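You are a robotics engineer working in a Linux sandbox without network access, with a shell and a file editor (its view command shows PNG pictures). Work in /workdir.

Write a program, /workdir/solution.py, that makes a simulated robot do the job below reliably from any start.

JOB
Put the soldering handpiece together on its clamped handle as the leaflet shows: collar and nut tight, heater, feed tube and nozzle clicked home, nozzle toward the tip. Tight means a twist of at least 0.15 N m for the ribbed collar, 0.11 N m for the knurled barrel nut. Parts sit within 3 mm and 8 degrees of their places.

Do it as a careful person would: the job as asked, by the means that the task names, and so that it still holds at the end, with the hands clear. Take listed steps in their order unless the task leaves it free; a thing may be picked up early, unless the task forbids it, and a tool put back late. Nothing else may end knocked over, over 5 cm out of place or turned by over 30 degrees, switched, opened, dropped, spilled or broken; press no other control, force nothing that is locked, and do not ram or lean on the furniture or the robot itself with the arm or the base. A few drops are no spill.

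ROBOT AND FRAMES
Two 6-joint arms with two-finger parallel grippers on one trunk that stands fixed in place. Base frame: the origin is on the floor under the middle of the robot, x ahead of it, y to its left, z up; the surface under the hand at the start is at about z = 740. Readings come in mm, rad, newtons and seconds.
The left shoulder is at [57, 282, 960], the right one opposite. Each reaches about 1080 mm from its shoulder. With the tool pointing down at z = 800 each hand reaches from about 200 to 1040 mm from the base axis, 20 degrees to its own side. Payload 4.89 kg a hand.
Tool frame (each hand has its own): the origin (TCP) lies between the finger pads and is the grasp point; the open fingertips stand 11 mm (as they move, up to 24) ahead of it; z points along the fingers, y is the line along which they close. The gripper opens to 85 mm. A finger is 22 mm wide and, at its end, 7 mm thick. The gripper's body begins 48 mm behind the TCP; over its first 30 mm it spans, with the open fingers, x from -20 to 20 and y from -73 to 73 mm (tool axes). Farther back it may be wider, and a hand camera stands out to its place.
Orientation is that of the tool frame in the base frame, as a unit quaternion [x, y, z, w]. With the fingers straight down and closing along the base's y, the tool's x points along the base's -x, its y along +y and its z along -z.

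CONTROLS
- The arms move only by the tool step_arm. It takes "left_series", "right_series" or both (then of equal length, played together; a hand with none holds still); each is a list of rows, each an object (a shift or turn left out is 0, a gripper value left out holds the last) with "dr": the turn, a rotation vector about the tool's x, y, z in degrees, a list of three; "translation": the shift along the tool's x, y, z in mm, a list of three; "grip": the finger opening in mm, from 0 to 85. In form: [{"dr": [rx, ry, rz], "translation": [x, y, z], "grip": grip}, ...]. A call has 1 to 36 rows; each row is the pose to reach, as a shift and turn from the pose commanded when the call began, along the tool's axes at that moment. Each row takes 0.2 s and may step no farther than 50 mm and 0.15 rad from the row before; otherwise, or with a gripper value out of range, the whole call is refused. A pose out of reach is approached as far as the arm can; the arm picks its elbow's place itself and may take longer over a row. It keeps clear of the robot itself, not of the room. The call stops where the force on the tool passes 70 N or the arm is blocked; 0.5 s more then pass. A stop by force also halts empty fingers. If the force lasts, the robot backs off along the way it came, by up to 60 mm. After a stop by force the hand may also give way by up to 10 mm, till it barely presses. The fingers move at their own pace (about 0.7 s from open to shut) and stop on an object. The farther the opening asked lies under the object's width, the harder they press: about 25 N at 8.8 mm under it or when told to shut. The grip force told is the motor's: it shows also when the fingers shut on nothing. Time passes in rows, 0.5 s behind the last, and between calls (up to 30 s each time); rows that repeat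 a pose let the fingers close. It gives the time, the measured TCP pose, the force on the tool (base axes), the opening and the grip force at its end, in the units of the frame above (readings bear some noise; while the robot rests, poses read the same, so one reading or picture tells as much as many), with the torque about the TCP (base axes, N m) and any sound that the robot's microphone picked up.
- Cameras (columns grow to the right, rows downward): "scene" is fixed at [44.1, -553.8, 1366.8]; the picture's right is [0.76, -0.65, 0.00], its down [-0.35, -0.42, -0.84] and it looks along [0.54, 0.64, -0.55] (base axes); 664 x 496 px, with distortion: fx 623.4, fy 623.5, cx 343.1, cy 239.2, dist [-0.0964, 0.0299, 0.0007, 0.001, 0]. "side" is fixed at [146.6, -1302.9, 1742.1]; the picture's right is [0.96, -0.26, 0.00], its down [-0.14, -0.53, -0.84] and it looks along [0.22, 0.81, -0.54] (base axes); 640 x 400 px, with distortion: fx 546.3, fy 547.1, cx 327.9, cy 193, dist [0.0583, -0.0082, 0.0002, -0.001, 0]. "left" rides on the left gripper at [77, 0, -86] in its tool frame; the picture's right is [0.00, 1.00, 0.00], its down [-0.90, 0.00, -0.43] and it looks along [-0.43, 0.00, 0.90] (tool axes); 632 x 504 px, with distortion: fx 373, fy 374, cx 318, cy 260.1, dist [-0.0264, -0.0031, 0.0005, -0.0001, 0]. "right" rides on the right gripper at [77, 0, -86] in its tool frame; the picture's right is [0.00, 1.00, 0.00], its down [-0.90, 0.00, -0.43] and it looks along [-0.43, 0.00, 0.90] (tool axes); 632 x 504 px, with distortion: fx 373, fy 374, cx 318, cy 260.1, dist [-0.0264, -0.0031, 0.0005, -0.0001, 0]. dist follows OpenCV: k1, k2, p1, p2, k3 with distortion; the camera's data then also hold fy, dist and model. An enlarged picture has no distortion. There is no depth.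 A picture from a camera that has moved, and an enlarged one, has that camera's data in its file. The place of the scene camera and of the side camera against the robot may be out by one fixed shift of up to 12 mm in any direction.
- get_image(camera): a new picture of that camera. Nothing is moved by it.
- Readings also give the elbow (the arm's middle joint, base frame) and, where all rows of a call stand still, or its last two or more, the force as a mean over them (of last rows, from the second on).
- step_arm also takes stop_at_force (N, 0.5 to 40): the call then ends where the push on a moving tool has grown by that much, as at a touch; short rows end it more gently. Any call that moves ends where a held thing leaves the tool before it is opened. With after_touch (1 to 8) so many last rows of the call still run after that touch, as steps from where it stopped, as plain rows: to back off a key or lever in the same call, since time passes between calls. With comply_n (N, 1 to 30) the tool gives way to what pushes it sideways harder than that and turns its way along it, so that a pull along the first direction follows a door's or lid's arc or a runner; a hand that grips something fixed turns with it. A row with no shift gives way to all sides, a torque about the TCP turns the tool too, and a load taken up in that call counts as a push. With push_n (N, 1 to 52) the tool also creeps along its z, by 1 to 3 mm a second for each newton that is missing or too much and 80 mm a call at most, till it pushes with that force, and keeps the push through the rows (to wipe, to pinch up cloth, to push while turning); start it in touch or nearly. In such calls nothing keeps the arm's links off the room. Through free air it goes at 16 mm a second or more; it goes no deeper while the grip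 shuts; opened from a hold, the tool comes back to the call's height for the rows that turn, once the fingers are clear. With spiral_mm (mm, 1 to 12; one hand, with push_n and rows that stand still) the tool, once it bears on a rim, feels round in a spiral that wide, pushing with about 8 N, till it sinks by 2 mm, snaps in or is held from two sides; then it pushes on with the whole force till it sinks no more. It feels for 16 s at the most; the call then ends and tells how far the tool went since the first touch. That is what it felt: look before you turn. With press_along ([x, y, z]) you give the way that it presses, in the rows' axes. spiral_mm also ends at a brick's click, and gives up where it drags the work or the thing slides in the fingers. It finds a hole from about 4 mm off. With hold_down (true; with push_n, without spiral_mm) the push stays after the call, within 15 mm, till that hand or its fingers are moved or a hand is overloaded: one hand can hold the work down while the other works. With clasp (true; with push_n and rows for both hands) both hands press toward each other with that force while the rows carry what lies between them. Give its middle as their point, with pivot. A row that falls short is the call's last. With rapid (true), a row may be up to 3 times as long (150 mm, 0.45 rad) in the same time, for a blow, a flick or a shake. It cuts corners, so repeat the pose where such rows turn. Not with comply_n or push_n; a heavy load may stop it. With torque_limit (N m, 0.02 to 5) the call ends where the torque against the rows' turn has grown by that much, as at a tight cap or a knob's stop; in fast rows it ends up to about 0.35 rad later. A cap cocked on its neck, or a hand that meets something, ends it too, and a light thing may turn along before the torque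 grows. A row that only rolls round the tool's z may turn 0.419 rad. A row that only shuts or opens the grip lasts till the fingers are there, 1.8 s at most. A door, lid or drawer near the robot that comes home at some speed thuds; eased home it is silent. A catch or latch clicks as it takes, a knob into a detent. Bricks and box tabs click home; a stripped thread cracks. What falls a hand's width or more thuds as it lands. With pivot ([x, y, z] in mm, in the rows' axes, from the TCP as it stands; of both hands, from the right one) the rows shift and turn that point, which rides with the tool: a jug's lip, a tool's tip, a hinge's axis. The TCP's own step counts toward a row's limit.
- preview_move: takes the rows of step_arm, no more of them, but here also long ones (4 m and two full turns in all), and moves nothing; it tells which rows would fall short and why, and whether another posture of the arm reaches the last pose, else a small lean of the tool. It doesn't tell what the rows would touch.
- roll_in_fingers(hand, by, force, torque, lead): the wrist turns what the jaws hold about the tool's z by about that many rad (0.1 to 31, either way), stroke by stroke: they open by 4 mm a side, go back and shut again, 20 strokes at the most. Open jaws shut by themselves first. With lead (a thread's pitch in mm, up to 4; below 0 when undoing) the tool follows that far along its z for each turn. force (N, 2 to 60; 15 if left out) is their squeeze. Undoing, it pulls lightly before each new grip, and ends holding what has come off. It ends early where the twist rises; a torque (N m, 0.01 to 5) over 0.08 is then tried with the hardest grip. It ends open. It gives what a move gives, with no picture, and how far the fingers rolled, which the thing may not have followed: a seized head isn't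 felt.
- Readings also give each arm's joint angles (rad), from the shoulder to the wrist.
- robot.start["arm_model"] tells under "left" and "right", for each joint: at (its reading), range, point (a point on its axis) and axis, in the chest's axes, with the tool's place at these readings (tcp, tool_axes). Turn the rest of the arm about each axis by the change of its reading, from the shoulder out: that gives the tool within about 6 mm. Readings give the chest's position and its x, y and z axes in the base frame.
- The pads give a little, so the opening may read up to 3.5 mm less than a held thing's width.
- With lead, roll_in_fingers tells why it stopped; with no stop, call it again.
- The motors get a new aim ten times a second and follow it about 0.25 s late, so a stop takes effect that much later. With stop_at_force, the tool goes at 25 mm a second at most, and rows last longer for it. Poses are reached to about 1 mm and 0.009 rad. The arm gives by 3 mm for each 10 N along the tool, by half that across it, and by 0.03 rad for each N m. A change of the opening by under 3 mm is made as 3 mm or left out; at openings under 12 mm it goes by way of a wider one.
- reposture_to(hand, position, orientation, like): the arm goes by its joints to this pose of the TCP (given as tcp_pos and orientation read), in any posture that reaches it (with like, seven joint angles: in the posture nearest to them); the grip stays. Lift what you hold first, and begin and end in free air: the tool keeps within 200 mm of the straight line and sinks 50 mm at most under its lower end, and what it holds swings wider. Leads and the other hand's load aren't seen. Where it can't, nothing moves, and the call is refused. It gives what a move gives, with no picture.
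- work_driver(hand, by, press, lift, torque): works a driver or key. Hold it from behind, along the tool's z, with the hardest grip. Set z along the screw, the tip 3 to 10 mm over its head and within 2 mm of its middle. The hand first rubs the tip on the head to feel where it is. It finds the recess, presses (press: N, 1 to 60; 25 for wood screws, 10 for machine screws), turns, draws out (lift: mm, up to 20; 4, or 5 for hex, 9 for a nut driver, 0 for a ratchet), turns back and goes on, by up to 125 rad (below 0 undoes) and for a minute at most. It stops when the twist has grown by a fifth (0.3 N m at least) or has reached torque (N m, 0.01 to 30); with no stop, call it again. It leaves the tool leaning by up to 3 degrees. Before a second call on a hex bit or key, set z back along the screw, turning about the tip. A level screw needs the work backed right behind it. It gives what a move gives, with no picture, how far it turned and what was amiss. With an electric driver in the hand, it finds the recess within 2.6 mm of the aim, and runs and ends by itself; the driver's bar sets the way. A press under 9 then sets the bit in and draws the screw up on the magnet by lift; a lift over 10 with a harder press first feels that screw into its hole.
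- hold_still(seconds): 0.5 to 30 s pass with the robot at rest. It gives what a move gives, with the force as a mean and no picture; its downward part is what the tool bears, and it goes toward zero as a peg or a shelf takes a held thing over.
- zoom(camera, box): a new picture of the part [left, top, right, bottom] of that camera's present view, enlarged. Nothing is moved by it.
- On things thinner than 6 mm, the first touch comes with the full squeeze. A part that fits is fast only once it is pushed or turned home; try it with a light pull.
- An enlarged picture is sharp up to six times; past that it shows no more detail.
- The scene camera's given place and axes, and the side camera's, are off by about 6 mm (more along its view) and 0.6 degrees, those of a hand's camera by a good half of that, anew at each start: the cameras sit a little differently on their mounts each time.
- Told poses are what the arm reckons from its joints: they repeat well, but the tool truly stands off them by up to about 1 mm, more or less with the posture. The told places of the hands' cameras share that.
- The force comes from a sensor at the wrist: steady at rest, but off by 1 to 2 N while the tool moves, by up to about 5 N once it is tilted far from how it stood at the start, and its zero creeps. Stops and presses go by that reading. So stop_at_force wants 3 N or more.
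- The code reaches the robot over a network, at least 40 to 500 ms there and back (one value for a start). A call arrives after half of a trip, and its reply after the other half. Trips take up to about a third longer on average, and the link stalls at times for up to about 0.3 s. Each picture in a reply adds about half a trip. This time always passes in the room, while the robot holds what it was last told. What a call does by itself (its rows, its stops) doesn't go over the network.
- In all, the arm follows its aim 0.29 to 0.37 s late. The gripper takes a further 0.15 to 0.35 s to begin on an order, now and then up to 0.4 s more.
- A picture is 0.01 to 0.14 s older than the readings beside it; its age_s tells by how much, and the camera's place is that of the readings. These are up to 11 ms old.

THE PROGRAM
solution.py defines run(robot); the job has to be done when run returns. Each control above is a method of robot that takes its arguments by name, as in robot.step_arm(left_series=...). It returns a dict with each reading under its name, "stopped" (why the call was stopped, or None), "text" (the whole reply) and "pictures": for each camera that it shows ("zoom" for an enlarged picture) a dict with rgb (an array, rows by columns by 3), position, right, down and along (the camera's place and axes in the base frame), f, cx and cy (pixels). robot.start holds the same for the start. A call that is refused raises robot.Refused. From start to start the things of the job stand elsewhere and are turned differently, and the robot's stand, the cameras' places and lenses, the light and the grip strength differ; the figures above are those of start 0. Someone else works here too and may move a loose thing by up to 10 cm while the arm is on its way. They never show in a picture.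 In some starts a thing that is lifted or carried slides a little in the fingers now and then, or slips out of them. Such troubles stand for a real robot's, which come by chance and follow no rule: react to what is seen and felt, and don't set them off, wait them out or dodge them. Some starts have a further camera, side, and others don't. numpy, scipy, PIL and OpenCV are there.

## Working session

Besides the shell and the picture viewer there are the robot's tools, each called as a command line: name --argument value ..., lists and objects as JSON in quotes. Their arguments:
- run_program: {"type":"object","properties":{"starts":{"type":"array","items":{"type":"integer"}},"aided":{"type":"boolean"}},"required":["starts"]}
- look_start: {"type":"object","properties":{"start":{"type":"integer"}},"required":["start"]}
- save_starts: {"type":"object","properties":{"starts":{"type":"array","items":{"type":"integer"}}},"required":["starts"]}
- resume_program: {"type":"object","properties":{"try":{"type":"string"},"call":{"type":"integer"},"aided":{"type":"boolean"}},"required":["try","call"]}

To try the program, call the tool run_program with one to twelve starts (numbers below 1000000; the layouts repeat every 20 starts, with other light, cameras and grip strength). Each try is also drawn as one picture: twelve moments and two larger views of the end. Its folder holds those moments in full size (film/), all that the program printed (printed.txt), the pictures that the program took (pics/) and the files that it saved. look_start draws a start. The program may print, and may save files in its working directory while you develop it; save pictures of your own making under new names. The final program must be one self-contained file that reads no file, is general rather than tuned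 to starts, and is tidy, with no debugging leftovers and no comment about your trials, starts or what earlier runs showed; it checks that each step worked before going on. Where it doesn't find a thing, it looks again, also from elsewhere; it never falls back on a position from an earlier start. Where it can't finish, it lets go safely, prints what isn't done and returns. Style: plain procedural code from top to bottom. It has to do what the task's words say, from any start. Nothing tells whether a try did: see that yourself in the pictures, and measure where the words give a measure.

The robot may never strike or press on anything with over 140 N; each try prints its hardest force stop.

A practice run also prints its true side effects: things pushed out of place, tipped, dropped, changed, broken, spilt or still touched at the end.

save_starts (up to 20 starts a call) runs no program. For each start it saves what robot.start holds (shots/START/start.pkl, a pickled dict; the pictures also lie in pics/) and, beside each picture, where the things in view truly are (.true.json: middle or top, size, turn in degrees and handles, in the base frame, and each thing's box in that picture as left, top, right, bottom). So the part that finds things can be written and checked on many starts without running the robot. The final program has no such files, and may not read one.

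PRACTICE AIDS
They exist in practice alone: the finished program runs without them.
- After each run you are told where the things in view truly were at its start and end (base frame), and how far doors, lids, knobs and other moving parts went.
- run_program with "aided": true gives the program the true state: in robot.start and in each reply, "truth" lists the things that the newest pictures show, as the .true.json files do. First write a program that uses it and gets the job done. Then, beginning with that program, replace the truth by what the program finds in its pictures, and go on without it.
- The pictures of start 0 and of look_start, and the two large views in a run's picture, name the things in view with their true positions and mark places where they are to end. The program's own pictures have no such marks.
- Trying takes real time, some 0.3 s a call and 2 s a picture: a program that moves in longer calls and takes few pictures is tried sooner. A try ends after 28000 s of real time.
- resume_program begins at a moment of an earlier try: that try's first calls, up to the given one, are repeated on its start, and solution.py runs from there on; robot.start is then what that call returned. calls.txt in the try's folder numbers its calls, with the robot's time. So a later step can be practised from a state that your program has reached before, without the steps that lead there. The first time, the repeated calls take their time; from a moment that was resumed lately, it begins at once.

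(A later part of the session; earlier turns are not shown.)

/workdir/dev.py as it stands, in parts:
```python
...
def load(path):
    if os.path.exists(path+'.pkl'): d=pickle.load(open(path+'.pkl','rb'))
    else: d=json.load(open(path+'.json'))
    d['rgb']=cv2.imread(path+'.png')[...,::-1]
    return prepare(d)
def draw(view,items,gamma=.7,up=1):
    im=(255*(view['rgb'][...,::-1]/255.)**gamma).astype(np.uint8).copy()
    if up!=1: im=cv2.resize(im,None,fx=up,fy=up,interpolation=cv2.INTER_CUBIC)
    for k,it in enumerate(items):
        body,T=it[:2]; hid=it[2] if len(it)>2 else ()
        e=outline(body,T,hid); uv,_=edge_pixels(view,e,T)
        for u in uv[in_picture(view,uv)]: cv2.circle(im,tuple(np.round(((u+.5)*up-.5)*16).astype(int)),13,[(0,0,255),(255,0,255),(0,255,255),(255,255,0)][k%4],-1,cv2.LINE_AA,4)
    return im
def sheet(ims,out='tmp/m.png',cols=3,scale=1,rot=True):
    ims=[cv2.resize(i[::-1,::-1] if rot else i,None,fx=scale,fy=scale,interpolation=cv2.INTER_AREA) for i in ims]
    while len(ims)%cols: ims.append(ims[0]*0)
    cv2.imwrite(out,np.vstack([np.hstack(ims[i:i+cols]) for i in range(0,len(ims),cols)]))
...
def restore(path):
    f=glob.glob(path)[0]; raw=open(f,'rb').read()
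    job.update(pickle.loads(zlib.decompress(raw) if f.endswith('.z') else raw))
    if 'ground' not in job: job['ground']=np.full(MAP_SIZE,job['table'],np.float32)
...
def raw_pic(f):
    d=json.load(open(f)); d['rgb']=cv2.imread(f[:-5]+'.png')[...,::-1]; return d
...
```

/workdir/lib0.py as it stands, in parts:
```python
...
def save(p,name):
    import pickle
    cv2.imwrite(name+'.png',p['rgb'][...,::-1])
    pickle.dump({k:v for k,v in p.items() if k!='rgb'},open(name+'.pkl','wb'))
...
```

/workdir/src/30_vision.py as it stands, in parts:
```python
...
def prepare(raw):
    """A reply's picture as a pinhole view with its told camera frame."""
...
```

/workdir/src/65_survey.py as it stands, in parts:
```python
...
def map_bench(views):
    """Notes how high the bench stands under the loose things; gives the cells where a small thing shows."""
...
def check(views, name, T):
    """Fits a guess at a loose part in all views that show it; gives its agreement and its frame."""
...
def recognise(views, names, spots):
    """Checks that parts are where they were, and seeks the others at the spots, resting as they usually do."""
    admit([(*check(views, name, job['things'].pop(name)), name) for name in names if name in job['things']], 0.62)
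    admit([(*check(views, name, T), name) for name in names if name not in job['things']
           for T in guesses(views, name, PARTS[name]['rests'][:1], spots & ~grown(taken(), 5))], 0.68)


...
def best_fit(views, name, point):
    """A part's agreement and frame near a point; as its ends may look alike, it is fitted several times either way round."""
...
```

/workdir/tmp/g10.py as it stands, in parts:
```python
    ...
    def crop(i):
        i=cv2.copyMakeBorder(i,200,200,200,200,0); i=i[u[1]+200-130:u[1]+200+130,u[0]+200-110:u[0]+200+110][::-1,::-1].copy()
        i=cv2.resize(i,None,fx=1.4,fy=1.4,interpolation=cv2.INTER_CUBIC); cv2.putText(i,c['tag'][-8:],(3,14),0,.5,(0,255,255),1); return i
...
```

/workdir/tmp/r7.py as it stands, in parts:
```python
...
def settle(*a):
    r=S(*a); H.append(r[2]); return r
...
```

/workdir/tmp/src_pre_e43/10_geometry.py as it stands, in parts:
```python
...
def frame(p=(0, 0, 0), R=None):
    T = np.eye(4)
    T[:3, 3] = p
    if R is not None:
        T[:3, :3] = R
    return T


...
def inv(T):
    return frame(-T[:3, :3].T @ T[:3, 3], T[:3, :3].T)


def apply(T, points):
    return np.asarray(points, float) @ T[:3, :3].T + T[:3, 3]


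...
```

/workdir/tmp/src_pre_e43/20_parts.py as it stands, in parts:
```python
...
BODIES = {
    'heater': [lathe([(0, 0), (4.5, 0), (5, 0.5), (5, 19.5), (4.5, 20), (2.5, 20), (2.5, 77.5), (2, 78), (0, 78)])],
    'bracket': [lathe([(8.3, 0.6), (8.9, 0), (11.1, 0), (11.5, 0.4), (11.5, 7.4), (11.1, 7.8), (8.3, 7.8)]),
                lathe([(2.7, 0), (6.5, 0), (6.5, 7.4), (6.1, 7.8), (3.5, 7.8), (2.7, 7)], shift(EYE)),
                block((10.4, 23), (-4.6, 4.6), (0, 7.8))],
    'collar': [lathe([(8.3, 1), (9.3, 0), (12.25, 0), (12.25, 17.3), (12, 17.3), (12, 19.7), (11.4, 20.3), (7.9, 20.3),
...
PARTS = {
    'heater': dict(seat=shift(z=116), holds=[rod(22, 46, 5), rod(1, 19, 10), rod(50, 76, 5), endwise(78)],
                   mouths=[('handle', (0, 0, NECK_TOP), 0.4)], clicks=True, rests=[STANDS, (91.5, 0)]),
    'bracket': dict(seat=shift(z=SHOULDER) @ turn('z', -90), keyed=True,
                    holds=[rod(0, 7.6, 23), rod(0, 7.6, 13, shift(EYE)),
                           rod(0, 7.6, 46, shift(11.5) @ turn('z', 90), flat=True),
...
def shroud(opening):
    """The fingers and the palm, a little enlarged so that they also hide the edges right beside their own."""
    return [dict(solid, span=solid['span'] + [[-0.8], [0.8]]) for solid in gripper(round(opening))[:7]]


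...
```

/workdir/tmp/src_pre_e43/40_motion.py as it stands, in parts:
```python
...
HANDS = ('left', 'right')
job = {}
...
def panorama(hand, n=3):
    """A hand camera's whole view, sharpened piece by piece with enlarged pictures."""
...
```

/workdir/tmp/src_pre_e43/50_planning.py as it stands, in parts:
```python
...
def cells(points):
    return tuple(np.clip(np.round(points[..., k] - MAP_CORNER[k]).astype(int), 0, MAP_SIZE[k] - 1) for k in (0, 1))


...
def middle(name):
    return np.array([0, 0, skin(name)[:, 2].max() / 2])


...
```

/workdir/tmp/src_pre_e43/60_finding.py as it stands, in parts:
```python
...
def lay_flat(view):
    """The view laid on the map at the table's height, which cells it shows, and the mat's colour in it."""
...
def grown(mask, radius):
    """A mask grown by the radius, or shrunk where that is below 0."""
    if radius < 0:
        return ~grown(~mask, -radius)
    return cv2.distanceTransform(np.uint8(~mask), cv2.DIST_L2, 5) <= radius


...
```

View /workdir/tmp/tip146.png

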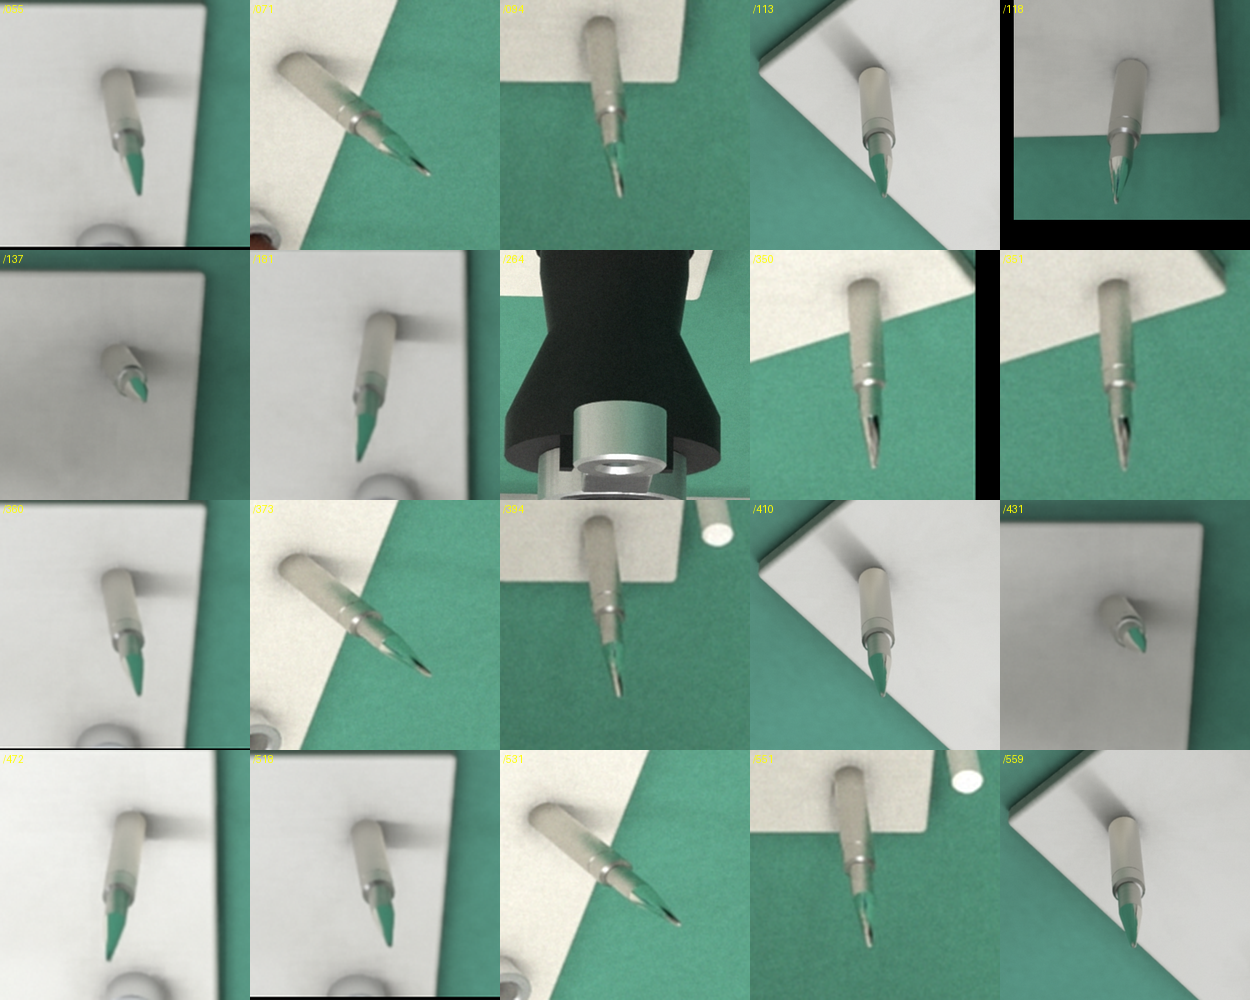

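```bash
cd /workdir; sed -n 1100,1236p solution.py; sed -n 1825,1925p solution.py; ls -t tmp/*.py | head -20
```

```text
def calibrate(hand):
    """Looks at the handle from several sides to learn where it stands and how the camera truly sits."""
    H = job['things']['handle']
    neck, ahead = apply(H, (0, 0, NECK_TOP - 10)), facing(hand, H[:3, 3])
    steepest = next((p for p in range(-25, 15, 5) if links(hand, stance(neck + (0, 0, 50), ahead, p))), 15)
    poses = [stance(neck + (0, 0, 50), ahead + yaw, pitch) for yaw, pitch in ((-85, 0), (0, steepest), (85, 0), (0, 0))]
    travel(hand, poses[0], grip=85)
    shots = []
    for T in poses + [viewpoint(hand, neck, ahead, 25, 190)]:
        move(hand, T)
        shots.append((look(hand, neck, 65), HANDLE, shift(z=120), [(0, 0, 125)]))
        if T is poses[1]:
            shots.append((look(hand, H[:3, 3], 160), CLAMP, shift(z=10), [(0, -45, 10), (0, 45, 10)]))
    marks, lugs = [], np.zeros(2)
    for view, body, centre, points in shots:
        at = inv(view['eye']) @ H @ centre
        sight = (view, body, lambda x: frame(x[:3]) @ at @ nudge([0, 0, 0, *x[3:]]) @ inv(centre),
                 in_view(view, ['handle'] if body is HANDLE else []))
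        x = likeliest([sight], [(0, 0, depth, 0, 0, 0) for depth in range(-15, 16, 3)], 18)
        x, (score,) = locate([sight], x, (3, 3, 3, 0.3, 0.3, 0.3 if body is HANDLE else 3), 18)
        T = sight[2](x)
        marks += [(view['told'], p, apply(T, p)) for p in points if score > 0.45]
        if body is HANDLE:
            lugs += [agreement(view, HANDLE[2:], T @ turn('z', yaw), [(HANDLE[:1], T)]) for yaw in (0, 180)]
    if len(marks) < 6:
        raise Trouble('the handle is not seen clearly')

    def placed(x):
        return H @ nudge([*x[6:9], 0, 0, x[9]])

    def misses(x):
        seen = [(apply(inv(told @ nudge(x[:6])) @ placed(x), p), q) for told, p, q in marks]
        return np.concatenate([x / (3, 3, 5, 0.4, 0.4, 0.4, 10, 10, 3, 3)]
                              + [[*(p[:2] - q[:2] * p[2] / q[2]) / 0.3, (p[2] - q[2]) / 2] for p, q in seen])

    x = least_squares(misses, np.zeros(10), loss='soft_l1', f_scale=2).x
    job['trim'][hand] = nudge(x[:6])
    return placed(x) @ turn('z', 180 * lugs.argmax())


def look_round(point, size):
    """Enlarged views of a point from three sides, taken by the hand that gets round it best."""
    maps, tours = relief(), {hand: [] for hand in HANDS}
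    for hand in HANDS:
        park(hand)
    for hand, azimuth in itertools.product(HANDS, range(-110, 111, 10)):
        poses = [viewpoint(hand, point, facing(hand, point) + azimuth, 55, distance) for distance in (330, 425)]
        tours[hand] += [T for T in poses if posture(maps, hand, T, [job['aim'][other(hand)]]) is not None
                        and (clearance(maps, T, 71) or [1])[0] == 0][:1]
    hand, views = max(HANDS, key=lambda h: len(tours[h])), []
    for k in (0, len(tours[hand]) // 2, -1) if tours[hand] else ():
        travel(hand, tours[hand][k], grip=85, within=40)
        views.append(look(hand, point, size))
    park(hand)
    return views


# ---------------------------------------------------------------- the survey of the bench

def footprint(name, T, low=-math.inf, high=math.inf):
    """The cells that a thing covers between two heights."""
    mask, points = np.zeros(MAP_SIZE, bool), apply(T, skin(name))
    mask[cells(points[(points[:, 2] > low) & (points[:, 2] < high)])] = True
    return mask


def clash(*parts):
    """Whether two parts, each a name and a frame, take up much the same room."""
    top = min(apply(T, skin(name))[:, 2].max() for name, T in parts)
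    first, second = (footprint(name, T, high=top) for name, T in parts)
    return (first & second).sum() > 0.25 * min(first.sum(), second.sum())


def taken():
    """The cells on which loose parts are known to be."""
    masks = [footprint(name, T) for name, T in job['things'].items() if name in job['loose']]
    return np.any([np.zeros(MAP_SIZE, bool)] + masks, axis=0)


def in_most(views, masks):
    """The cells that are marked in the masks of most of the views that show them."""
    shown = np.sum([view['seen'] for view in views], axis=0)
    marked = np.sum([view['seen'] & mask for view, mask in zip(views, masks)], axis=0)
    return marked >= np.maximum(1, np.minimum(shown, 0.5 * shown + 0.9))


def map_bench(views):
    """Notes how high the bench stands under the loose things; gives the cells where a small thing shows."""
    (bare, pale), odd = np.zeros((2, *MAP_SIZE), bool), []
    for view in views:
        tint = colours(view['flat']) - view['mat']
        green = np.hypot(tint[..., 0], tint[..., 1]) < 0.2
        stands_out = np.linalg.norm(colours(view['flat']) - colours(cv2.medianBlur(view['flat'], 45)), axis=2) > 0.16
        bare |= view['seen'] & green
        pale |= view['seen'] & ~green & (tint[..., 2] > 0.1) & (tint[..., 1] < 0.2)
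        odd.append(grown(grown(view['seen'] & stands_out, 10), -6))
    bare = grown(max(patches(grown(bare, -1), 1), key=np.count_nonzero), 1)
    shown = np.any([view['seen'] for view in views], axis=0)
    clamp = grown(footprint('handle', job['things']['handle']), 1)
    ground, wide = np.where(clamp, PLATE, 0).astype(np.float32), np.zeros(MAP_SIZE, bool)
    for patch in patches(grown(~bare & ~grown(clamp, 4), -15), 1):
        patch = grown(patch, 15)
        if patch.sum() > 40000 or not shown[patch].all():
            wide |= grown(patch, 8) & ~bare
        elif patch.sum() > 2500:
            corners = cv2.boxPoints(cv2.minAreaRect(cv2.findNonZero(np.uint8(patch))))
            cv2.fillConvexPoly(ground, corners.round().astype(np.int32), PLATE)
    # Wide things count as 40 mm high; from a wide pale one, as a leaflet, a steep slope rises away from the robot.
    ground[wide], sheets = 40, np.zeros(MAP_SIZE, np.uint8)
    for patch in patches(grown(wide & pale, 2), 3000):
        if grown(patch, -22).any():
            cv2.fillConvexPoly(sheets, cv2.convexHull(cv2.findNonZero(np.uint8(patch))), 1)
    slope = np.minimum(2.0 * np.cumsum(np.maximum.accumulate(sheets, axis=0), axis=0), 270)
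    job['ground'] = job['table'] + np.where(slope > 0, slope + 5, ground).astype(np.float32)
    job['left_end'] = MAP_CORNER[1] + np.flatnonzero(bare.sum(0) > 40)[-1]
    jaws = grown(footprint('handle', job['things']['handle'], low=job['table'] + 12), 3)
    return in_most(views, odd) & ~grown(wide, 9) & ~jaws


def altered(views):
    """The cells that look different from how they did in the first survey."""
    masks = []
    for view, (flat, seen) in zip(views, job['before']):
        now, before, both = colours(view['flat']), colours(flat), view['seen'] & seen
        now -= np.median((now - before)[both], axis=0)
        excess = np.maximum(now - cv2.dilate(before, disc(1)), cv2.erode(before, disc(1)) - now).max(2)
        masks.append(grown(cv2.blur(np.float32(both & (excess > 0.1)), (3, 3)) > 0.4, 7))
    return in_most(views[:len(masks)], masks) & (job['ground'] < job['table'] + 20)


def brassy(view, name, T):
    """Whether the yellowest of a part's place in a view is as far from grey as brass is."""
    uv = pixels(view, apply(inv(view['eye']) @ T, skin(name)[::7]))
    tint = colours(sample(view['rgb'], uv[None]))[0]
    return np.percentile(tint[:, 1] / 1.5 - tint[:, 0], 85) > 0.4

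    inspect(name, other(hand))


def tighten(name):
    """Screws a part down from above till the twist has twice risen well over what is asked; tells whether it is tight."""
    H, width = job['things']['handle'], PARTS[name]['holds'][0]['width']
    highest = max(apply(T, skin(n))[:, 2].max() for n, T in job['things'].items() if n not in job['loose'])
    height = max(seat(name)[2, 3] + 8 + fingertip(width), highest + 2.8 + PALM)
    poses = {hand: stance((*H[:2, 3], height), facing(hand, H[:3, 3])) for hand in HANDS}
    hand = min(HANDS, key=lambda h: links(h, poses[h])[1])
    park(other(hand))
    travel(hand, shift(z=60) @ poses[hand], grip=width + 12)
    if feel(hand, (0, 0, -60), 5, pace=4) and tool(hand)[2, 3] > height + 2:
        del job['things'][name]
        raise Trouble(f'the fingers do not get round the {name}')
    stops = 0
    # Where the fingers keep slipping before the stop, a smaller margin has to do.
    for margin in (1.5, 1.5, 1.5, 1.5, 1.35, 1.35, 1.2, 1.2):
        reply = act('roll_in_fingers', hand=hand, by=12.5, torque=margin * PARTS[name]['twist'], lead=0.2)
        resume_aim(hand)
        move(hand, poses[hand])
        stops += 'torque' in (reply['stopped'] or '')
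        if stops == 2:
            break
    rise_clear(hand)
    inspect(name, other(hand))
    return stops == 2 and name in job['things'] and abs((job['things'][name] - seat(name))[2, 3]) < 2.2


def free_hands():
    """After a setback: lays down on the mat what is still held, and takes both hands out of the way."""
    for _ in range(3):
        try:
            if job['held']:
                name, hand, _ = job['held']
                rise_clear(hand)
                park(other(hand))
                set_down(on_free_patch(name, job['origin'], relief()), min(85, job['width'] + 14))
                if abs(job['origin'][2, 2]) < 0.5:
                    # A part that lay may have been taken end for end, so it is looked at afresh.
                    job['things'].pop(name, None)
            for hand in HANDS:
                rise_clear(hand)
                park(hand)
            return
        except Trouble as trouble:
            print(f'Setback: {trouble}.')


def install(name):
    """Gets one part to its place and makes it fast, going over it again after a setback."""
    idle, job['failures'], begun = 0, [], job['read']['time_s']
    for _ in range(10):
        job['origin'] = None
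        try:
            if name not in job['things']:
                park(HANDS[idle % 2])
                inspect(name, other(HANDS[idle % 2]), anyhow=idle > 0)
            if name not in job['things']:
                retrace(name)
            if not sits(name):
                carry(name)
            if sits(name) and ('twist' not in PARTS[name] or tighten(name)):
                job['things'][name] = seat(name)
                job['loose'].remove(name)
                return
        except SETBACKS as trouble:
            print(f'Setback: {trouble}.')
            if job['held'] or name in job['things']:
                job['failures'].append(job['worker'])
            free_hands()
        idle = idle + 1 if job['origin'] is None else 0
        if idle == 4 or job['read']['time_s'] - begun > PATIENCE:
            break
    raise Trouble(f'the {name} could not be fitted')


def get_bearings():
    """Finds the handle, trues both hand cameras on it, and finds the parts."""
    for hand in HANDS:
        park(hand)
    job['things']['handle'], found = find_handle(), []
    for hand in HANDS:
        park(other(hand))
        job['things']['handle'] = calibrate(hand)
        found.append(job['things']['handle'][:3, 3].copy())
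    job['things']['handle'][:3, 3] = np.mean(found, axis=0)
    job['table'] = job['things']['handle'][2, 3]
    survey()


def run(robot):
    take_stock(robot)
    try:
        get_bearings()
        for name in PARTS:
            install(name)
    except SETBACKS as trouble:
        print(f'Giving up: {trouble}.')
    free_hands()
    print('Not done: ' + ', '.join(job['loose']) + '.' if job['loose'] else 'The handpiece is assembled.')
tmp/tip146.py
tmp/r8.py
tmp/e44.py
tmp/r7.py
tmp/e43.py
tmp/r6.py
tmp/e42.py
tmp/r5.py
tmp/r4.py
tmp/m128.py
tmp/r3.py
tmp/r2.py
tmp/r1.py
tmp/sol_final_a.py
tmp/e41.py
tmp/lint2.py
tmp/_res.py
tmp/q7.py
tmp/e40.py
tmp/q6.py
```

```bash
cd /workdir; cat tmp/r8.py; echo ------; cat tmp/r7.py; echo -----; cat tmp/r1.py; grep -n "^def look(" -A32 solution.py; grep -n "'tip'" solution.py | head
```

```text
exec(open('/workdir/dev.py').read())
import sys,time
P=print; print=lambda *a,**k:None
L=locate; t0=time.time()
for d in sorted(glob.glob('runs/029_start*'))[int(sys.argv[1])::2]:
    if time.time()-t0>100: break
    restore(d+'/s*_surveyed*'); T0=job['things']['collar']; views=[pano(d[5:],k) for k in panos(d[5:])[:4]]
    for v in views: v.update(zip(('flat','seen','mat'),lay_flat(v)))
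    del job['things']['collar']; spots=map_bench(views); gs=guesses(views,'collar',PARTS['collar']['rests'][:1],spots&~grown(taken(),5)); out=[]
    for steady in (False,True):
        locate=L if steady else (lambda s,x,sp,r,steady=():L(s,x,sp,r))
        rs=sorted((check(views,'collar',T) for T in gs),key=lambda f:-f[0]); s,T=rs[0]
        out.append('%.2f (next %.2f) d%.1f a%.1f'%(s,rs[1][0],np.linalg.norm(apply(T-T0,middle('collar'))),np.degrees(np.arccos(np.clip(T[:3,2]@T0[:3,2],-1,1)))))
    P(d[5:],'old',out[0],'| new',out[1],flush=True)
------
exec(open('/workdir/dev.py').read())
import re,sys,time
P=print; print=lambda *a,**k:None
cases=[]
for log in sorted(glob.glob('runs/02[3-9]_*/log.txt')):
    d=os.path.dirname(log); t=open(log).read()
    if not glob.glob(d+'/s*_surveyed*'): continue
    ns=sorted({int(os.path.basename(f)[1:].split('_')[0]) for f in glob.glob(d+'/d*_round.jpg')})
    triples=[(a,b,c) for a,b,c in zip(ns,ns[1:],ns[2:]) if 2<=b-a<=3 and 2<=c-b<=3]
    fs=[(m[1],float(m[2]),np.array(m[3].split(),float),int(m[4])) for m in re.finditer(r'found (\w+) (\S+) \[(.*?)\] tilt (\d+)',t)]
    for tr in triples:
        ms=[pickle.load(open(f'{d}/v{n:03d}.pkl','rb')) for n in tr]; A=np.zeros((3,3)); b=np.zeros(3)
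        for m in ms:
            r=m['eye'][:3,:3]@np.r_[(np.array([316,252])-m['centre'])/m['f'],1]; r/=np.linalg.norm(r); Q=np.eye(3)-np.outer(r,r); A+=Q; b+=Q@m['eye'][:3,3]
        p=np.linalg.solve(A,b); near=[f for f in fs if np.linalg.norm((f[2]-p)[:2])<16 and f[3]>20]
        if near: cases.append((d,tr,p,near[0] if near[0][0]!='collar' else near[-1]))
seen={}; cases=[c for c in cases if seen.setdefault(c[3][0],[]).append(1) or len(seen[c[3][0]])<=6]
S=settle; H=[]
def settle(*a):
    r=S(*a); H.append(r[2]); return r
t0=time.time()
for d,tr,p,f in cases[int(sys.argv[1])::2]:
    if time.time()-t0>230: break
    restore(d+'/s*_surveyed*'); job['things']={'handle':job['things']['handle']}; H.clear()
    s,T=best_fit([loadv(d,n) for n in tr],f[0],p)
    P(d[5:],f[0],'old %.2f t%d'%(f[1],f[3]),'new %.2f t%.0f d%.1f hits %.0f'%(s,lean(T),np.linalg.norm(apply(T,middle(f[0]))-f[2]),max(H)),flush=True)
P(len(cases))
-----
exec(open('/workdir/dev.py').read())
import re,sys
# all scrutinies of barrels in old logs
for log in sorted(glob.glob('runs/02[0-9]_*/log.txt')):
    t=open(log).read()
    for m in re.finditer(r'found barrel (\S+) \[(.*?)\] tilt (\d+)',t):
        if int(m[3])>20: print(log,m[1],m[2],m[3],[os.path.basename(f)[1:4] for f in sorted(glob.glob(os.path.dirname(log)+'/d*_round.jpg'))])
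700:def look(hand, point=None, size=0.0):
701-    """A hand camera's view, or its part that is size mm high round a point."""
702-    if point is None:
703-        return mounted(prepare(act('get_image', camera=hand)['pictures'][hand]), hand)
704-    lens, q = job['lens'][hand], apply(inv(camera(hand)), point)
705-    half = lens['size'] / 2 * np.clip(size * lens['f'] / max(q[2], 1) / lens['size'][1], 1 / 7, 1)
706-    middle = np.clip(pixels(lens, q), half, lens['size'] - half)
707-    box = [*(middle - half).tolist(), *(middle + half).tolist()]
708-    return mounted(prepare(act('zoom', camera=hand, box=box)['pictures']['zoom']), hand)
709-
710-
711-def panorama(hand, n=3):
712-    """A hand camera's whole view, sharpened piece by piece with enlarged pictures."""
713-    whole, size = act('get_image', camera=hand)['pictures'][hand], job['lens'][hand]['size']
714-    canvas = cv2.resize(prepare(whole)['rgb'], None, fx=n, fy=n)
715-    f, cx, cy = n * whole['f'], n * whole['cx'] + (n - 1) / 2, n * whole['cy'] + (n - 1) / 2
716-    for corner in itertools.product(np.linspace(0, 1 - 1.04 / n, n), repeat=2):
717-        box = [*(size * corner).tolist(), *(size * np.add(corner, 1.04 / n) - 0.01).tolist()]
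718-        piece = act('zoom', camera=hand, box=box)['pictures']['zoom']
719-        k = f / piece['f']
720-        laid = cv2.warpAffine(cv2.cvtColor(np.uint8(piece['rgb']), cv2.COLOR_RGB2RGBA),
721-                              np.array([[k, 0, cx - k * piece['cx']], [0, k, cy - k * piece['cy']]]), canvas.shape[1::-1])
722-        inside = laid[..., 3] == 255
723-        new = laid[inside][:, :3]
724-        gain = np.median((canvas[inside][::7] + 1.0) / (new[::7] + 1.0), axis=0)
725-        canvas[inside] = np.minimum(new * gain + 0.5, 255)
726-    view = mounted(prepare(dict(whole, rgb=canvas, f=f, cx=cx, cy=cy, dist=None)), hand)
727-    edge_field(view, n)
728-    del view['tone']
729-    return view
730-
731-
732-# ---------------------------------------------------------------- room to move, and grasps
200:    'tip': [lathe([(2.7, 0), (4.5, 0), (4.5, 31.4), (3.1, 32), (3.1, 41.6), (0.6, 56.5), (0, 56.5), (0, 31), (2.7, 31)])],
242:    'tip': dict(seat=shift(z=166.6), holds=[rod(16, 31, 9), rod(1, 16, 9), endwise(56.5)], mouths=[OVER_HEATER],
245:                   mouths=[('tip', (0, 0, 56.5), 0.4)], rests=[STANDS, (91.5, 0), ON_ITS_HEAD]),
247:                mouths=[('tip', (0, 0, 56.5), 1.5), ('barrel', (0, 0, 49.5), 0.4)], brass=True,
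```

```bash
cd /workdir; cat dev.py | head -60; cat > tmp/r9.py <<'EOF'
import json, glob, numpy as np
from PIL import Image
src=open('/workdir/solution.py').read(); exec(src)
d='runs/033_start146/pics/'
def pic(n):
    f=glob.glob(d+'%03d_zoom.json'%n)[0]; m=json.load(open(f)); m['rgb']=np.array(Image.open(f[:-5]+'.png').convert('RGB')); return m
import inspect as I
for n in range(105,126):
    g=glob.glob(d+'%03d_*.json'%n)
    if g:
        m=json.load(open(g[0])); print(n,g[0][-14:],np.round(m['position']),round(m['f']))
EOF
python3 tmp/r9.py; grep -n "^def prepare" -A28 solution.py; grep -n "^def mounted" -A10 solution.py; sed -n 236,252p solution.py; grep -n "^def take_stock" -A22 solution.py
```

```text
import glob,pickle,json,os
for f in sorted(glob.glob('/workdir/src/[0-9]*.py')): exec(compile(open(f).read(),f,'exec'))
np.set_printoptions(precision=2,suppress=True,linewidth=150)
def load(path):
    if os.path.exists(path+'.pkl'): d=pickle.load(open(path+'.pkl','rb'))
    else: d=json.load(open(path+'.json'))
    d['rgb']=cv2.imread(path+'.png')[...,::-1]
    return prepare(d)
def draw(view,items,gamma=.7,up=1):
    im=(255*(view['rgb'][...,::-1]/255.)**gamma).astype(np.uint8).copy()
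    if up!=1: im=cv2.resize(im,None,fx=up,fy=up,interpolation=cv2.INTER_CUBIC)
    for k,it in enumerate(items):
        body,T=it[:2]; hid=it[2] if len(it)>2 else ()
        e=outline(body,T,hid); uv,_=edge_pixels(view,e,T)
        for u in uv[in_picture(view,uv)]: cv2.circle(im,tuple(np.round(((u+.5)*up-.5)*16).astype(int)),13,[(0,0,255),(255,0,255),(0,255,255),(255,255,0)][k%4],-1,cv2.LINE_AA,4)
    return im
def sheet(ims,out='tmp/m.png',cols=3,scale=1,rot=True):
    ims=[cv2.resize(i[::-1,::-1] if rot else i,None,fx=scale,fy=scale,interpolation=cv2.INTER_AREA) for i in ims]
    while len(ims)%cols: ims.append(ims[0]*0)
    cv2.imwrite(out,np.vstack([np.hstack(ims[i:i+cols]) for i in range(0,len(ims),cols)]))
def section(view,T,rmax,z0,z1,s=12,gamma=.6):
    "image on the plane through the body's axis that faces the camera, with mm ticks"
    e=inv(T)[:3,3]; a=math.atan2(e[1],e[0])+math.pi/2
    r,z=np.meshgrid(np.arange(-rmax,rmax,1/s),np.arange(z1,z0,-1/s))
    P=np.stack([r*math.cos(a),r*math.sin(a),z],-1)
    im=sample(view['rgb'],pixels(view,apply(T,P)))[...,::-1]
    im=(255*(im/255.)**gamma).astype(np.uint8).copy()
    for zz in range(int(z0)+1,int(z1)):
        y=int(round((z1-zz)*s)); cv2.line(im,(0,y),(14 if zz%5==0 else 6,y),(0,0,255),1)
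        if zz%5==0: cv2.putText(im,str(zz),(15,y+4),0,.4,(0,0,255),1)
    return im
def restore(path):
    f=glob.glob(path)[0]; raw=open(f,'rb').read()
    job.update(pickle.loads(zlib.decompress(raw) if f.endswith('.z') else raw))
    if 'ground' not in job: job['ground']=np.full(MAP_SIZE,job['table'],np.float32)
def loadv(run,n):
    "view number n of a run (matched to its picture by the camera data)"
    d=glob.glob(f'/workdir/runs/{run}*')[0] if '/' not in run else run
    m=pickle.load(open(f'{d}/v{n:03d}.pkl','rb'))
    fs=[f for f in sorted(glob.glob(f'{d}/pics/*.json')) if 'true' not in f]
    hit=[f for f in fs for j in [json.load(open(f))] if np.allclose(j['position'],m['told'][:3,3],atol=.02) and abs(j['f']-m['f'])<.02 and np.allclose([j['cx'],j['cy']],m['centre'],atol=.02)]
    v=load(hit[0][:-5]); v['fingers']=gripper(85)[:7]; v.update(m); v['n']=n; return v
def raw_pic(f):
    d=json.load(open(f)); d['rgb']=cv2.imread(f[:-5]+'.png')[...,::-1]; return d
def pano(run,n):
    "rebuilds the panorama that ended with call n of a run"
    d=glob.glob(f'/workdir/runs/{run}*')[0]; m=pickle.load(open(f'{d}/v{n:03d}.pkl','rb'))
    fs=[f for f in sorted(glob.glob(f'{d}/pics/*.json'),key=lambda f:int(os.path.basename(f).split('_')[0])) if 'true' not in f]
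    ks=[k for k,f in enumerate(fs) if 'zoom' not in f and k+9<len(fs) and all('zoom' in g for g in fs[k+1:k+10]) and np.allclose(json.load(open(f))['position'],m['told'][:3,3],atol=.02)]
    k=min(ks,key=lambda k:abs(int(os.path.basename(fs[k]).split('_')[0])-(n-9)))
    queue=[raw_pic(f) for f in fs[k:k+10]]; g=globals(); old=g['act'],g['keep']
    g['act']=lambda c,**a:{'pictures':{x:queue[0] for x in ('zoom','left','right')} if queue else None,'_':queue.pop(0)}
    g['keep']=lambda v:None
    job['read'][m['hand']+'_gripper_width']=85
    v=panorama(m['hand']); g['act'],g['keep']=old; v['n']=n; return v
def panos(run):
    d=glob.glob(f'/workdir/runs/{run}*')[0]
    return [int(f[-7:-4]) for f in sorted(glob.glob(d+'/v*.pkl')) for m in [pickle.load(open(f,'rb'))] if abs(m['centre'][0]-950)<60 and 1000<m['f']<1250]
106 /106_zoom.json [ 435. -214. 1008.] 1636
109 /109_zoom.json [ 742. -245. 1008.] 1634
113 /113_zoom.json [ 648.  374. 1021.] 1635
115 /115_zoom.json [ 345.  305. 1020.] 1636
118 /118_zoom.json [ 514.   44. 1021.] 1637
122 /122_zoom.json [ 565.   79. 1008.] 1637
124 /124_zoom.json [ 437. -202. 1007.] 1637
303:def prepare(raw):
304-    """A reply's picture as a pinhole view with its told camera frame."""
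305-    rgb = np.ascontiguousarray(raw['rgb'], dtype=np.uint8)
306-    f, centre = float(raw['f']), np.array([raw['cx'], raw['cy']], float)
307-    if raw.get('dist') is not None:
308-        K = np.array([[f, 0, centre[0]], [0, raw.get('fy', f), centre[1]], [0, 0, 1]])
309-        square = K.copy()
310-        square[1, 1] = f
311-        rgb = cv2.undistort(rgb, K, np.array(raw['dist'], float), None, square)
312-    axes = Rotation.from_matrix(np.array([raw['right'], raw['down'], raw['along']], float).T).as_matrix()
313-    return {'rgb': rgb, 'tone': tones(rgb), 'f': f, 'centre': centre, 'told': frame(raw['position'], axes)}
314-
315-
316-def excerpt(view, point, radius):
317-    """The part of a view that lies round a point."""
318-    q = apply(inv(view['eye']), point)
319-    corners = [pixels(view, q) + s * radius * view['f'] / q[2] for s in (-1, 1)]
320-    left, top, right, bottom = np.maximum(0, corners).astype(int).ravel()
321-    rgb = view['rgb'][top:bottom, left:right]
322-    return dict({key: view[key] for key in ('f', 'eye', 'tool', 'fingers')},
323-                rgb=rgb, tone=tones(rgb), centre=view['centre'] - (left, top))
324-
325-
326-def pixels(view, points):
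327-    """Pixel places of points given in the camera's frame."""
328-    return view['centre'] + view['f'] * points[..., :2] / np.maximum(points[..., 2:], 1.0)
329-
330-
331-def edge_pixels(view, edges, T):
693:def mounted(view, hand):
694-    """Adds to a hand camera's view where the camera and the fingers stand."""
695-    view.update(eye=view['told'] @ job['trim'][hand], tool=view['told'] @ inv(job['mount'][hand]),
696-                fingers=shroud(opening(hand)))
697-    return view
698-
699-
700-def look(hand, point=None, size=0.0):
701-    """A hand camera's view, or its part that is size mm high round a point."""
702-    if point is None:
703-        return mounted(prepare(act('get_image', camera=hand)['pictures'][hand]), hand)
                    mouths=[('heater', (0, 0, 78), 1.5), ('handle', (0, 0, NECK_TOP), 0.4)],
                    rests=[STANDS, ON_ITS_HEAD, (90, 80), (90, -80)]),
    'collar': dict(seat=shift(z=120), holds=[rod(0.5, 17.5, 24.8), rod(22, 31, 15.6), endwise(32.2)],
                   mouths=[OVER_HEATER], twist=0.15, thread=4.7, brass=False, rests=[(110, 0), STANDS, LIES, ON_ITS_HEAD]),
    'spacer': dict(seat=shift(z=151.5), holds=[rod(6, 14.5, 9), rod(0.5, 9, 9), endwise(15)], mouths=[OVER_HEATER],
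                   brass=True, rests=[STANDS, LIES, ON_ITS_HEAD]),
    'tip': dict(seat=shift(z=166.6), holds=[rod(16, 31, 9), rod(1, 16, 9), endwise(56.5)], mouths=[OVER_HEATER],
                rests=[STANDS, LIES]),
    'barrel': dict(seat=shift(z=151.5), holds=[rod(22, 44, 12.7), rod(3, 22, 12.7), rod(38, 49, 12.7), endwise(49.5)],
                   mouths=[('tip', (0, 0, 56.5), 0.4)], rests=[STANDS, (91.5, 0), ON_ITS_HEAD]),
    'nut': dict(seat=shift(z=144), holds=[rod(3, 14.4, 23), rod(0.4, 9, 23), endwise(14.8)], twist=0.11, thread=4.0,
                mouths=[('tip', (0, 0, 56.5), 1.5), ('barrel', (0, 0, 49.5), 0.4)], brass=True,
                rests=[STANDS, LIES, ON_ITS_HEAD]),
    'tube': dict(seat=shift(0, -EYE, SHOULDER), holds=[rod(42, 55, 10.2), rod(8.3, 21, 10.2), endwise(63.6)],
                 mouths=[('bracket', (EYE, 0, 7.8), 0.4)], clicks=True, rests=[STANDS, LIES]),
    'nozzle': dict(seat=shift(0, -EYE, 168) @ turn('z', 90), holds=[rod(6, 13, 10.2), rod(0.5, 8, 10.2)],
                   mouths=[('tube', (0, 0, 63.6), 0.4)], clicks=True, keyed=True,
562:def take_stock(robot):
563-    """Notes each arm's measures and each hand camera's lens and mount."""
564-    job.update(robot=robot, read=robot.start, aim={}, arm={}, lens={}, mount={}, trim={}, table=740.0,
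565-               things={}, loose=list(PARTS), clicked=set(), bumps=[], failures=[], worker=None, held=None, spin=0.0)
566-    chest = frame(robot.start['chest position'], np.array(robot.start['chest axes']).T)
567-    for hand in HANDS:
568-        model, picture = robot.start['arm_model'][hand], robot.start['pictures'][hand]
569-        point, across = apply(chest, model['point']), chest[:3, :3] @ model['axis'][1]
570-        flat = point - np.outer((point - point[0]) @ across, across)
571-        job['arm'][hand] = {'base': point[0], 'offset': (point[5] - point[0]) @ across,
572-                            'upper': np.linalg.norm(flat[3] - flat[1]), 'fore': np.linalg.norm(flat[4] - flat[3]),
573-                            'wrist': abs(np.subtract(model['point'][6], model['point'][5]) @ model['axis'][5]),
574-                            'hand': np.linalg.norm(np.subtract(model['tcp'], model['point'][5]))}
575-        job['aim'][hand] = tool(hand)
576-        job['mount'][hand] = inv(tool(hand)) @ prepare(picture)['told']
577-        job['trim'][hand] = np.eye(4)
578-        job['lens'][hand] = {'f': picture['f'], 'centre': np.array([picture['cx'], picture['cy']]),
579-                             'size': np.array(picture['rgb'].shape[1::-1])}
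580-
581-
582-def arm_heading(hand, T):
583-    """The direction of the upright plane in which the arm lies when its tool is at T."""
584-    arm = job['arm'][hand]
```

```bash
cd /workdir; cat > tmp/r9.py <<'EOF'
exec(open('/workdir/dev.py').read())
P=print
d='runs/033_start146/pics/'
restore(sorted(glob.glob('runs/029_start*/s*_surveyed*'))[0])
job['things']={}; job['table']=740.0
def view(n):
    v=prepare(raw_pic(d+'%03d_zoom.json'%n)); v.update(eye=v['told'],tool=v['told']@inv(job['mount']['left']),fingers=shroud(85)); return v
def aim(ms):
    A=np.zeros((3,3)); b=np.zeros(3)
    for m in ms:
        r=m['eye'][:3,:3]@np.r_[(np.array([316,252])-m['centre'])/m['f'],1]; r/=np.linalg.norm(r); Q=np.eye(3)-np.outer(r,r); A+=Q; b+=Q@m['eye'][:3,3]
    return np.linalg.solve(A,b)
vs=[view(n) for n in (113,115,118)]; p=aim(vs); P('aim',p)
s,T=best_fit(vs,'tip',p); P('as run',s,apply(T,middle('tip')),T[2,2])
s2,T2,h=settle(vs,'tip',frame((550,240,748))); P('from the true place',s2,apply(T2,middle('tip')),h)
sheet([draw(v,[(BODIES['tip'],inv(v['eye'])@T),(BODIES['tip'],inv(v['eye'])@T2)],1) for v in vs],scale=.7,rot=False)
EOF
timeout 200 python3 tmp/r9.py
```

```text
aim [521.6  234.05 748.  ]
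       tip [528.26 234.85 744.91] tilt 98 0.40 [ 0.08  0.3   1.   -1.15  0.08  0.59]
       tip [521.6  237.92 746.94] tilt 85 0.38 [-0.4  -0.13  0.83 -2.76  0.18  0.27]
       tip [521.26 229.92 752.61] tilt 92 0.37 [-0.37  0.15 -1.52  1.26 -0.09 -0.11]
       tip [521.   235.05 744.9 ] tilt 98 0.35 [-0.23 -0.15  0.69 -2.36 -0.15  0.99]
       tip [521.   232.38 745.49] tilt 100 0.35 [ 0.58  0.09  0.77  0.05  0.04 -0.42]
       tip [520.66 226.52 752.55] tilt 91 0.37 [ 0.31 -0.33 -1.63 -0.45 -0.02  0.49]
       tip [528.34 235.15 744.84] tilt 97 0.40 [-0.06 -0.    1.01 -0.39  0.04 -0.07]
       tip [528.34 235.15 744.84] tilt 97 0.42 [-0.14  1.06 -0.33 -2.27  0.09  0.05]
       tip [528.34 235.15 744.84] tilt 97 0.39 [ 0.19 -0.02  1.36 -1.24  0.09  1.52]
       tip [528.34 235.15 744.84] tilt 94 0.40 [-0.28  0.35  1.19 -1.05  0.07  0.95]
       tip [528.34 235.15 744.84] tilt 100 0.38 [ 0.17  0.13  0.41 -1.58  0.08  0.78]
       tip [528.34 235.15 744.84] tilt 83 0.28 [-1.49  1.71 -2.73  1.17 -0.17  1.31]
       tip [528.34 235.15 744.84] tilt 83 0.36 [-1.18  0.59 -1.63 -1.85  0.03  0.64]
       tip [528.34 235.15 744.84] tilt 83 0.23 [-1.67  0.27 -1.97  0.18 -0.06  0.7 ]
       tip [528.34 235.15 744.84] tilt 80 0.30 [-1.65  0.21 -3.04  0.35 -0.07  0.47]
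       tip [528.34 235.15 744.84] tilt 86 0.29 [-1.14  1.52 -2.17  1.75 -0.21  1.64]
as run 0.41700456619001225 [528.2  236.21 744.74] -0.0796721592732053
       tip [550.   240.   776.25] tilt 0 0.83 [ 0.24 -0.4   1.85  0.   -0.   -0.01]
from the true place 0.8344966403542367 [550.24 239.6  776.25] 358.4013324902144
```

View /workdir/tmp/m.png

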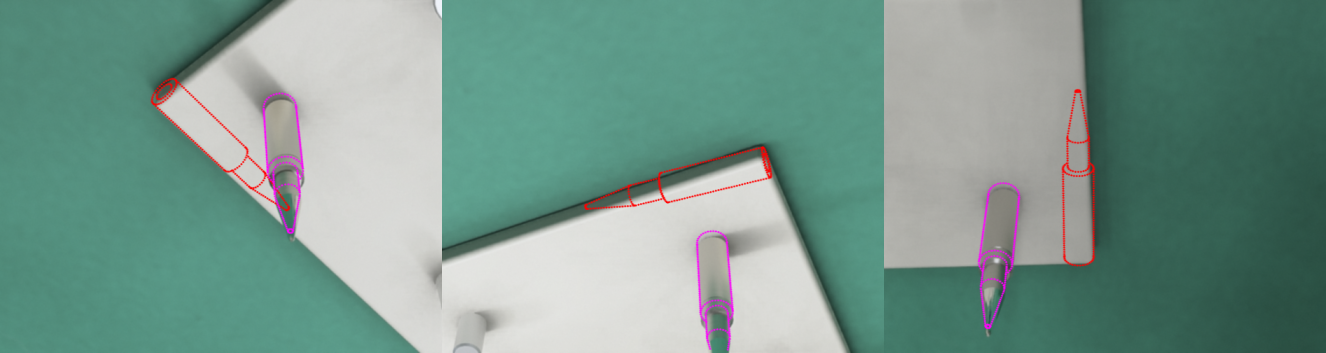

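```bash
cd /workdir; cat > tmp/r10.py <<'EOF'
exec(open('/workdir/dev.py').read())
import time
P=print; print=lambda *a,**k:None
d='runs/033_start146/pics/'
restore(sorted(glob.glob('runs/029_start*/s*_surveyed*'))[0])
H=job['things']['handle'].copy(); H[:3,3]=(560,30,740)
job['things']={'handle':H}; job['table']=740.0; job['trim']={h:np.eye(4) for h in HANDS}; job['loose']=list(PARTS)
fs=[f for f in sorted(glob.glob(d+'*.json')) if 'true' not in f]
ks=[k for k,f in enumerate(fs) if 'zoom' not in f and k+9<len(fs) and all('zoom' in g for g in fs[k+1:k+10])]
P([fs[k][-14:] for k in ks[:10]])
def pan(k):
    hand='left' if 'left' in fs[k] else 'right'
    queue=[raw_pic(f) for f in fs[k:k+10]]; g=globals()
    g['act']=lambda c,**a:{'pictures':{x:queue[0] for x in ('zoom','left','right')},'_':queue.pop(0)}
    g['keep']=lambda v:None
    job['read'][hand+'_gripper_width']=85
    v=panorama(hand); v.update(zip(('flat','seen','mat'),lay_flat(v))); return v
views=[pan(k) for k in ks[:4]]
spots=map_bench(views); c=cells(np.array([[550,240,748.]]))
P('spot at tip',spots[c],'ground',job['ground'][c],'seen',[v['seen'][c] for v in views])
P('check from the true place',check(views,'tip',frame((550,240,748)))[0])
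t=time.time(); recognise(views,PARTS,spots); P(time.time()-t,{n:apply(T,middle(n)).round() for n,T in job['things'].items() if n!='handle'})
pickle.dump((views,spots,dict(job,robot=None)),open('tmp/s146.pkl','wb'))
i,j=c[0][0],c[1][0]; sl=np.s_[i-110:i+150,j-130:j+130]
ims=[]
for v in views[:3]:
    im=v['flat'][sl][...,::-1].copy(); im[(spots&~grown(spots,-1))[sl]]=(0,0,255); cv2.circle(im,(130,110),4,(255,0,255),1); ims.append(im)
ims.append(cv2.cvtColor(np.uint8(np.clip((job['ground'][sl]-740)*12,0,255)),cv2.COLOR_GRAY2BGR))
sheet(ims,cols=4,scale=1.3,rot=False)
EOF
timeout 200 python3 tmp/r10.py
```

```text
['008_right.json', '/050_left.json', '061_right.json', '/076_left.json', '088_right.json', '/132_left.json', '142_right.json', '/175_left.json', '186_right.json', '/355_left.json']
spot at tip [ True] ground [748.] seen [array([False]), array([ True]), array([ True]), array([ True])]
check from the true place 0.7333714892838588
40.402891397476196 {'nut': array([ 637., -249.,  747.]), 'spacer': array([421., -74., 748.]), 'barrel': array([711., 129., 765.]), 'collar': array([365.,  -2., 753.]), 'tip': array([551., 239., 776.]), 'bracket': array([676.,  59., 744.]), 'heater': array([612., 240., 787.])}
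```

View /workdir/tmp/m.png

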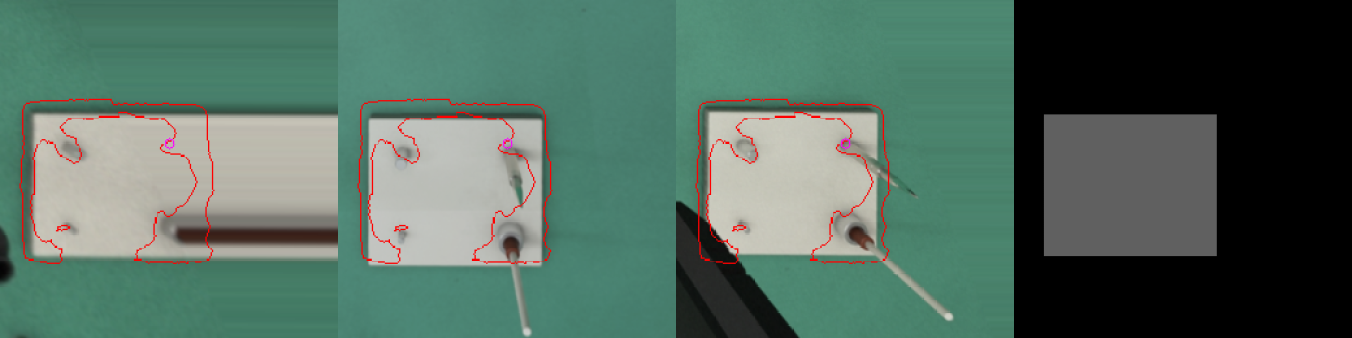

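```bash
cd /workdir; cp solution.py tmp/sol_final_b.py; ls -l --time-style=full-iso solution.py; grep -nE "open\(|pickle|truth|imwrite|\.save\(" solution.py; python3 - <<'EOF'
from PIL import Image, ImageDraw
ss=[139,140,141,142,143,144,145,147,148]
S=Image.new('RGB',(1600,1200))
for k,s in enumerate(ss):
    im=Image.open(f'runs/033_start{s}/film.png').convert('RGB').crop((52,600,587,1000))
    ImageDraw.Draw(im).text((4,4),str(s),fill='red'); S.paste(im,(533*(k%3),400*(k//3)))
S.save('tmp/ends033.png')
EOF
for s in 139 140 141 142 143 144 145 147 148; do echo $s rolls $(grep -c roll_in_fingers runs/033_start$s/calls.txt); done
```

```text
-rw-r--r-- 1 agent agent 94571 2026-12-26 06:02:39.843912665 +0000 solution.py
951:def in_the_open(name, T, maps):
973:        good = in_the_open(name, turn('y', 65), maps)
980:            onward = [(plan_fitting(name, goal, maps), goal) for goal in in_the_open(name, T, maps)]
985:        halfway = [T for T in in_the_open(name, rests[0], maps) if plan_shifting(name, T, good, maps)]
1506:            way = plan_shifting(neighbour, at, in_the_open(neighbour, at, maps), maps)
139 rolls 6
140 rolls 7
141 rolls 6
142 rolls 7
143 rolls 6
144 rolls 6
145 rolls 7
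147 rolls 6
148 rolls 7
```

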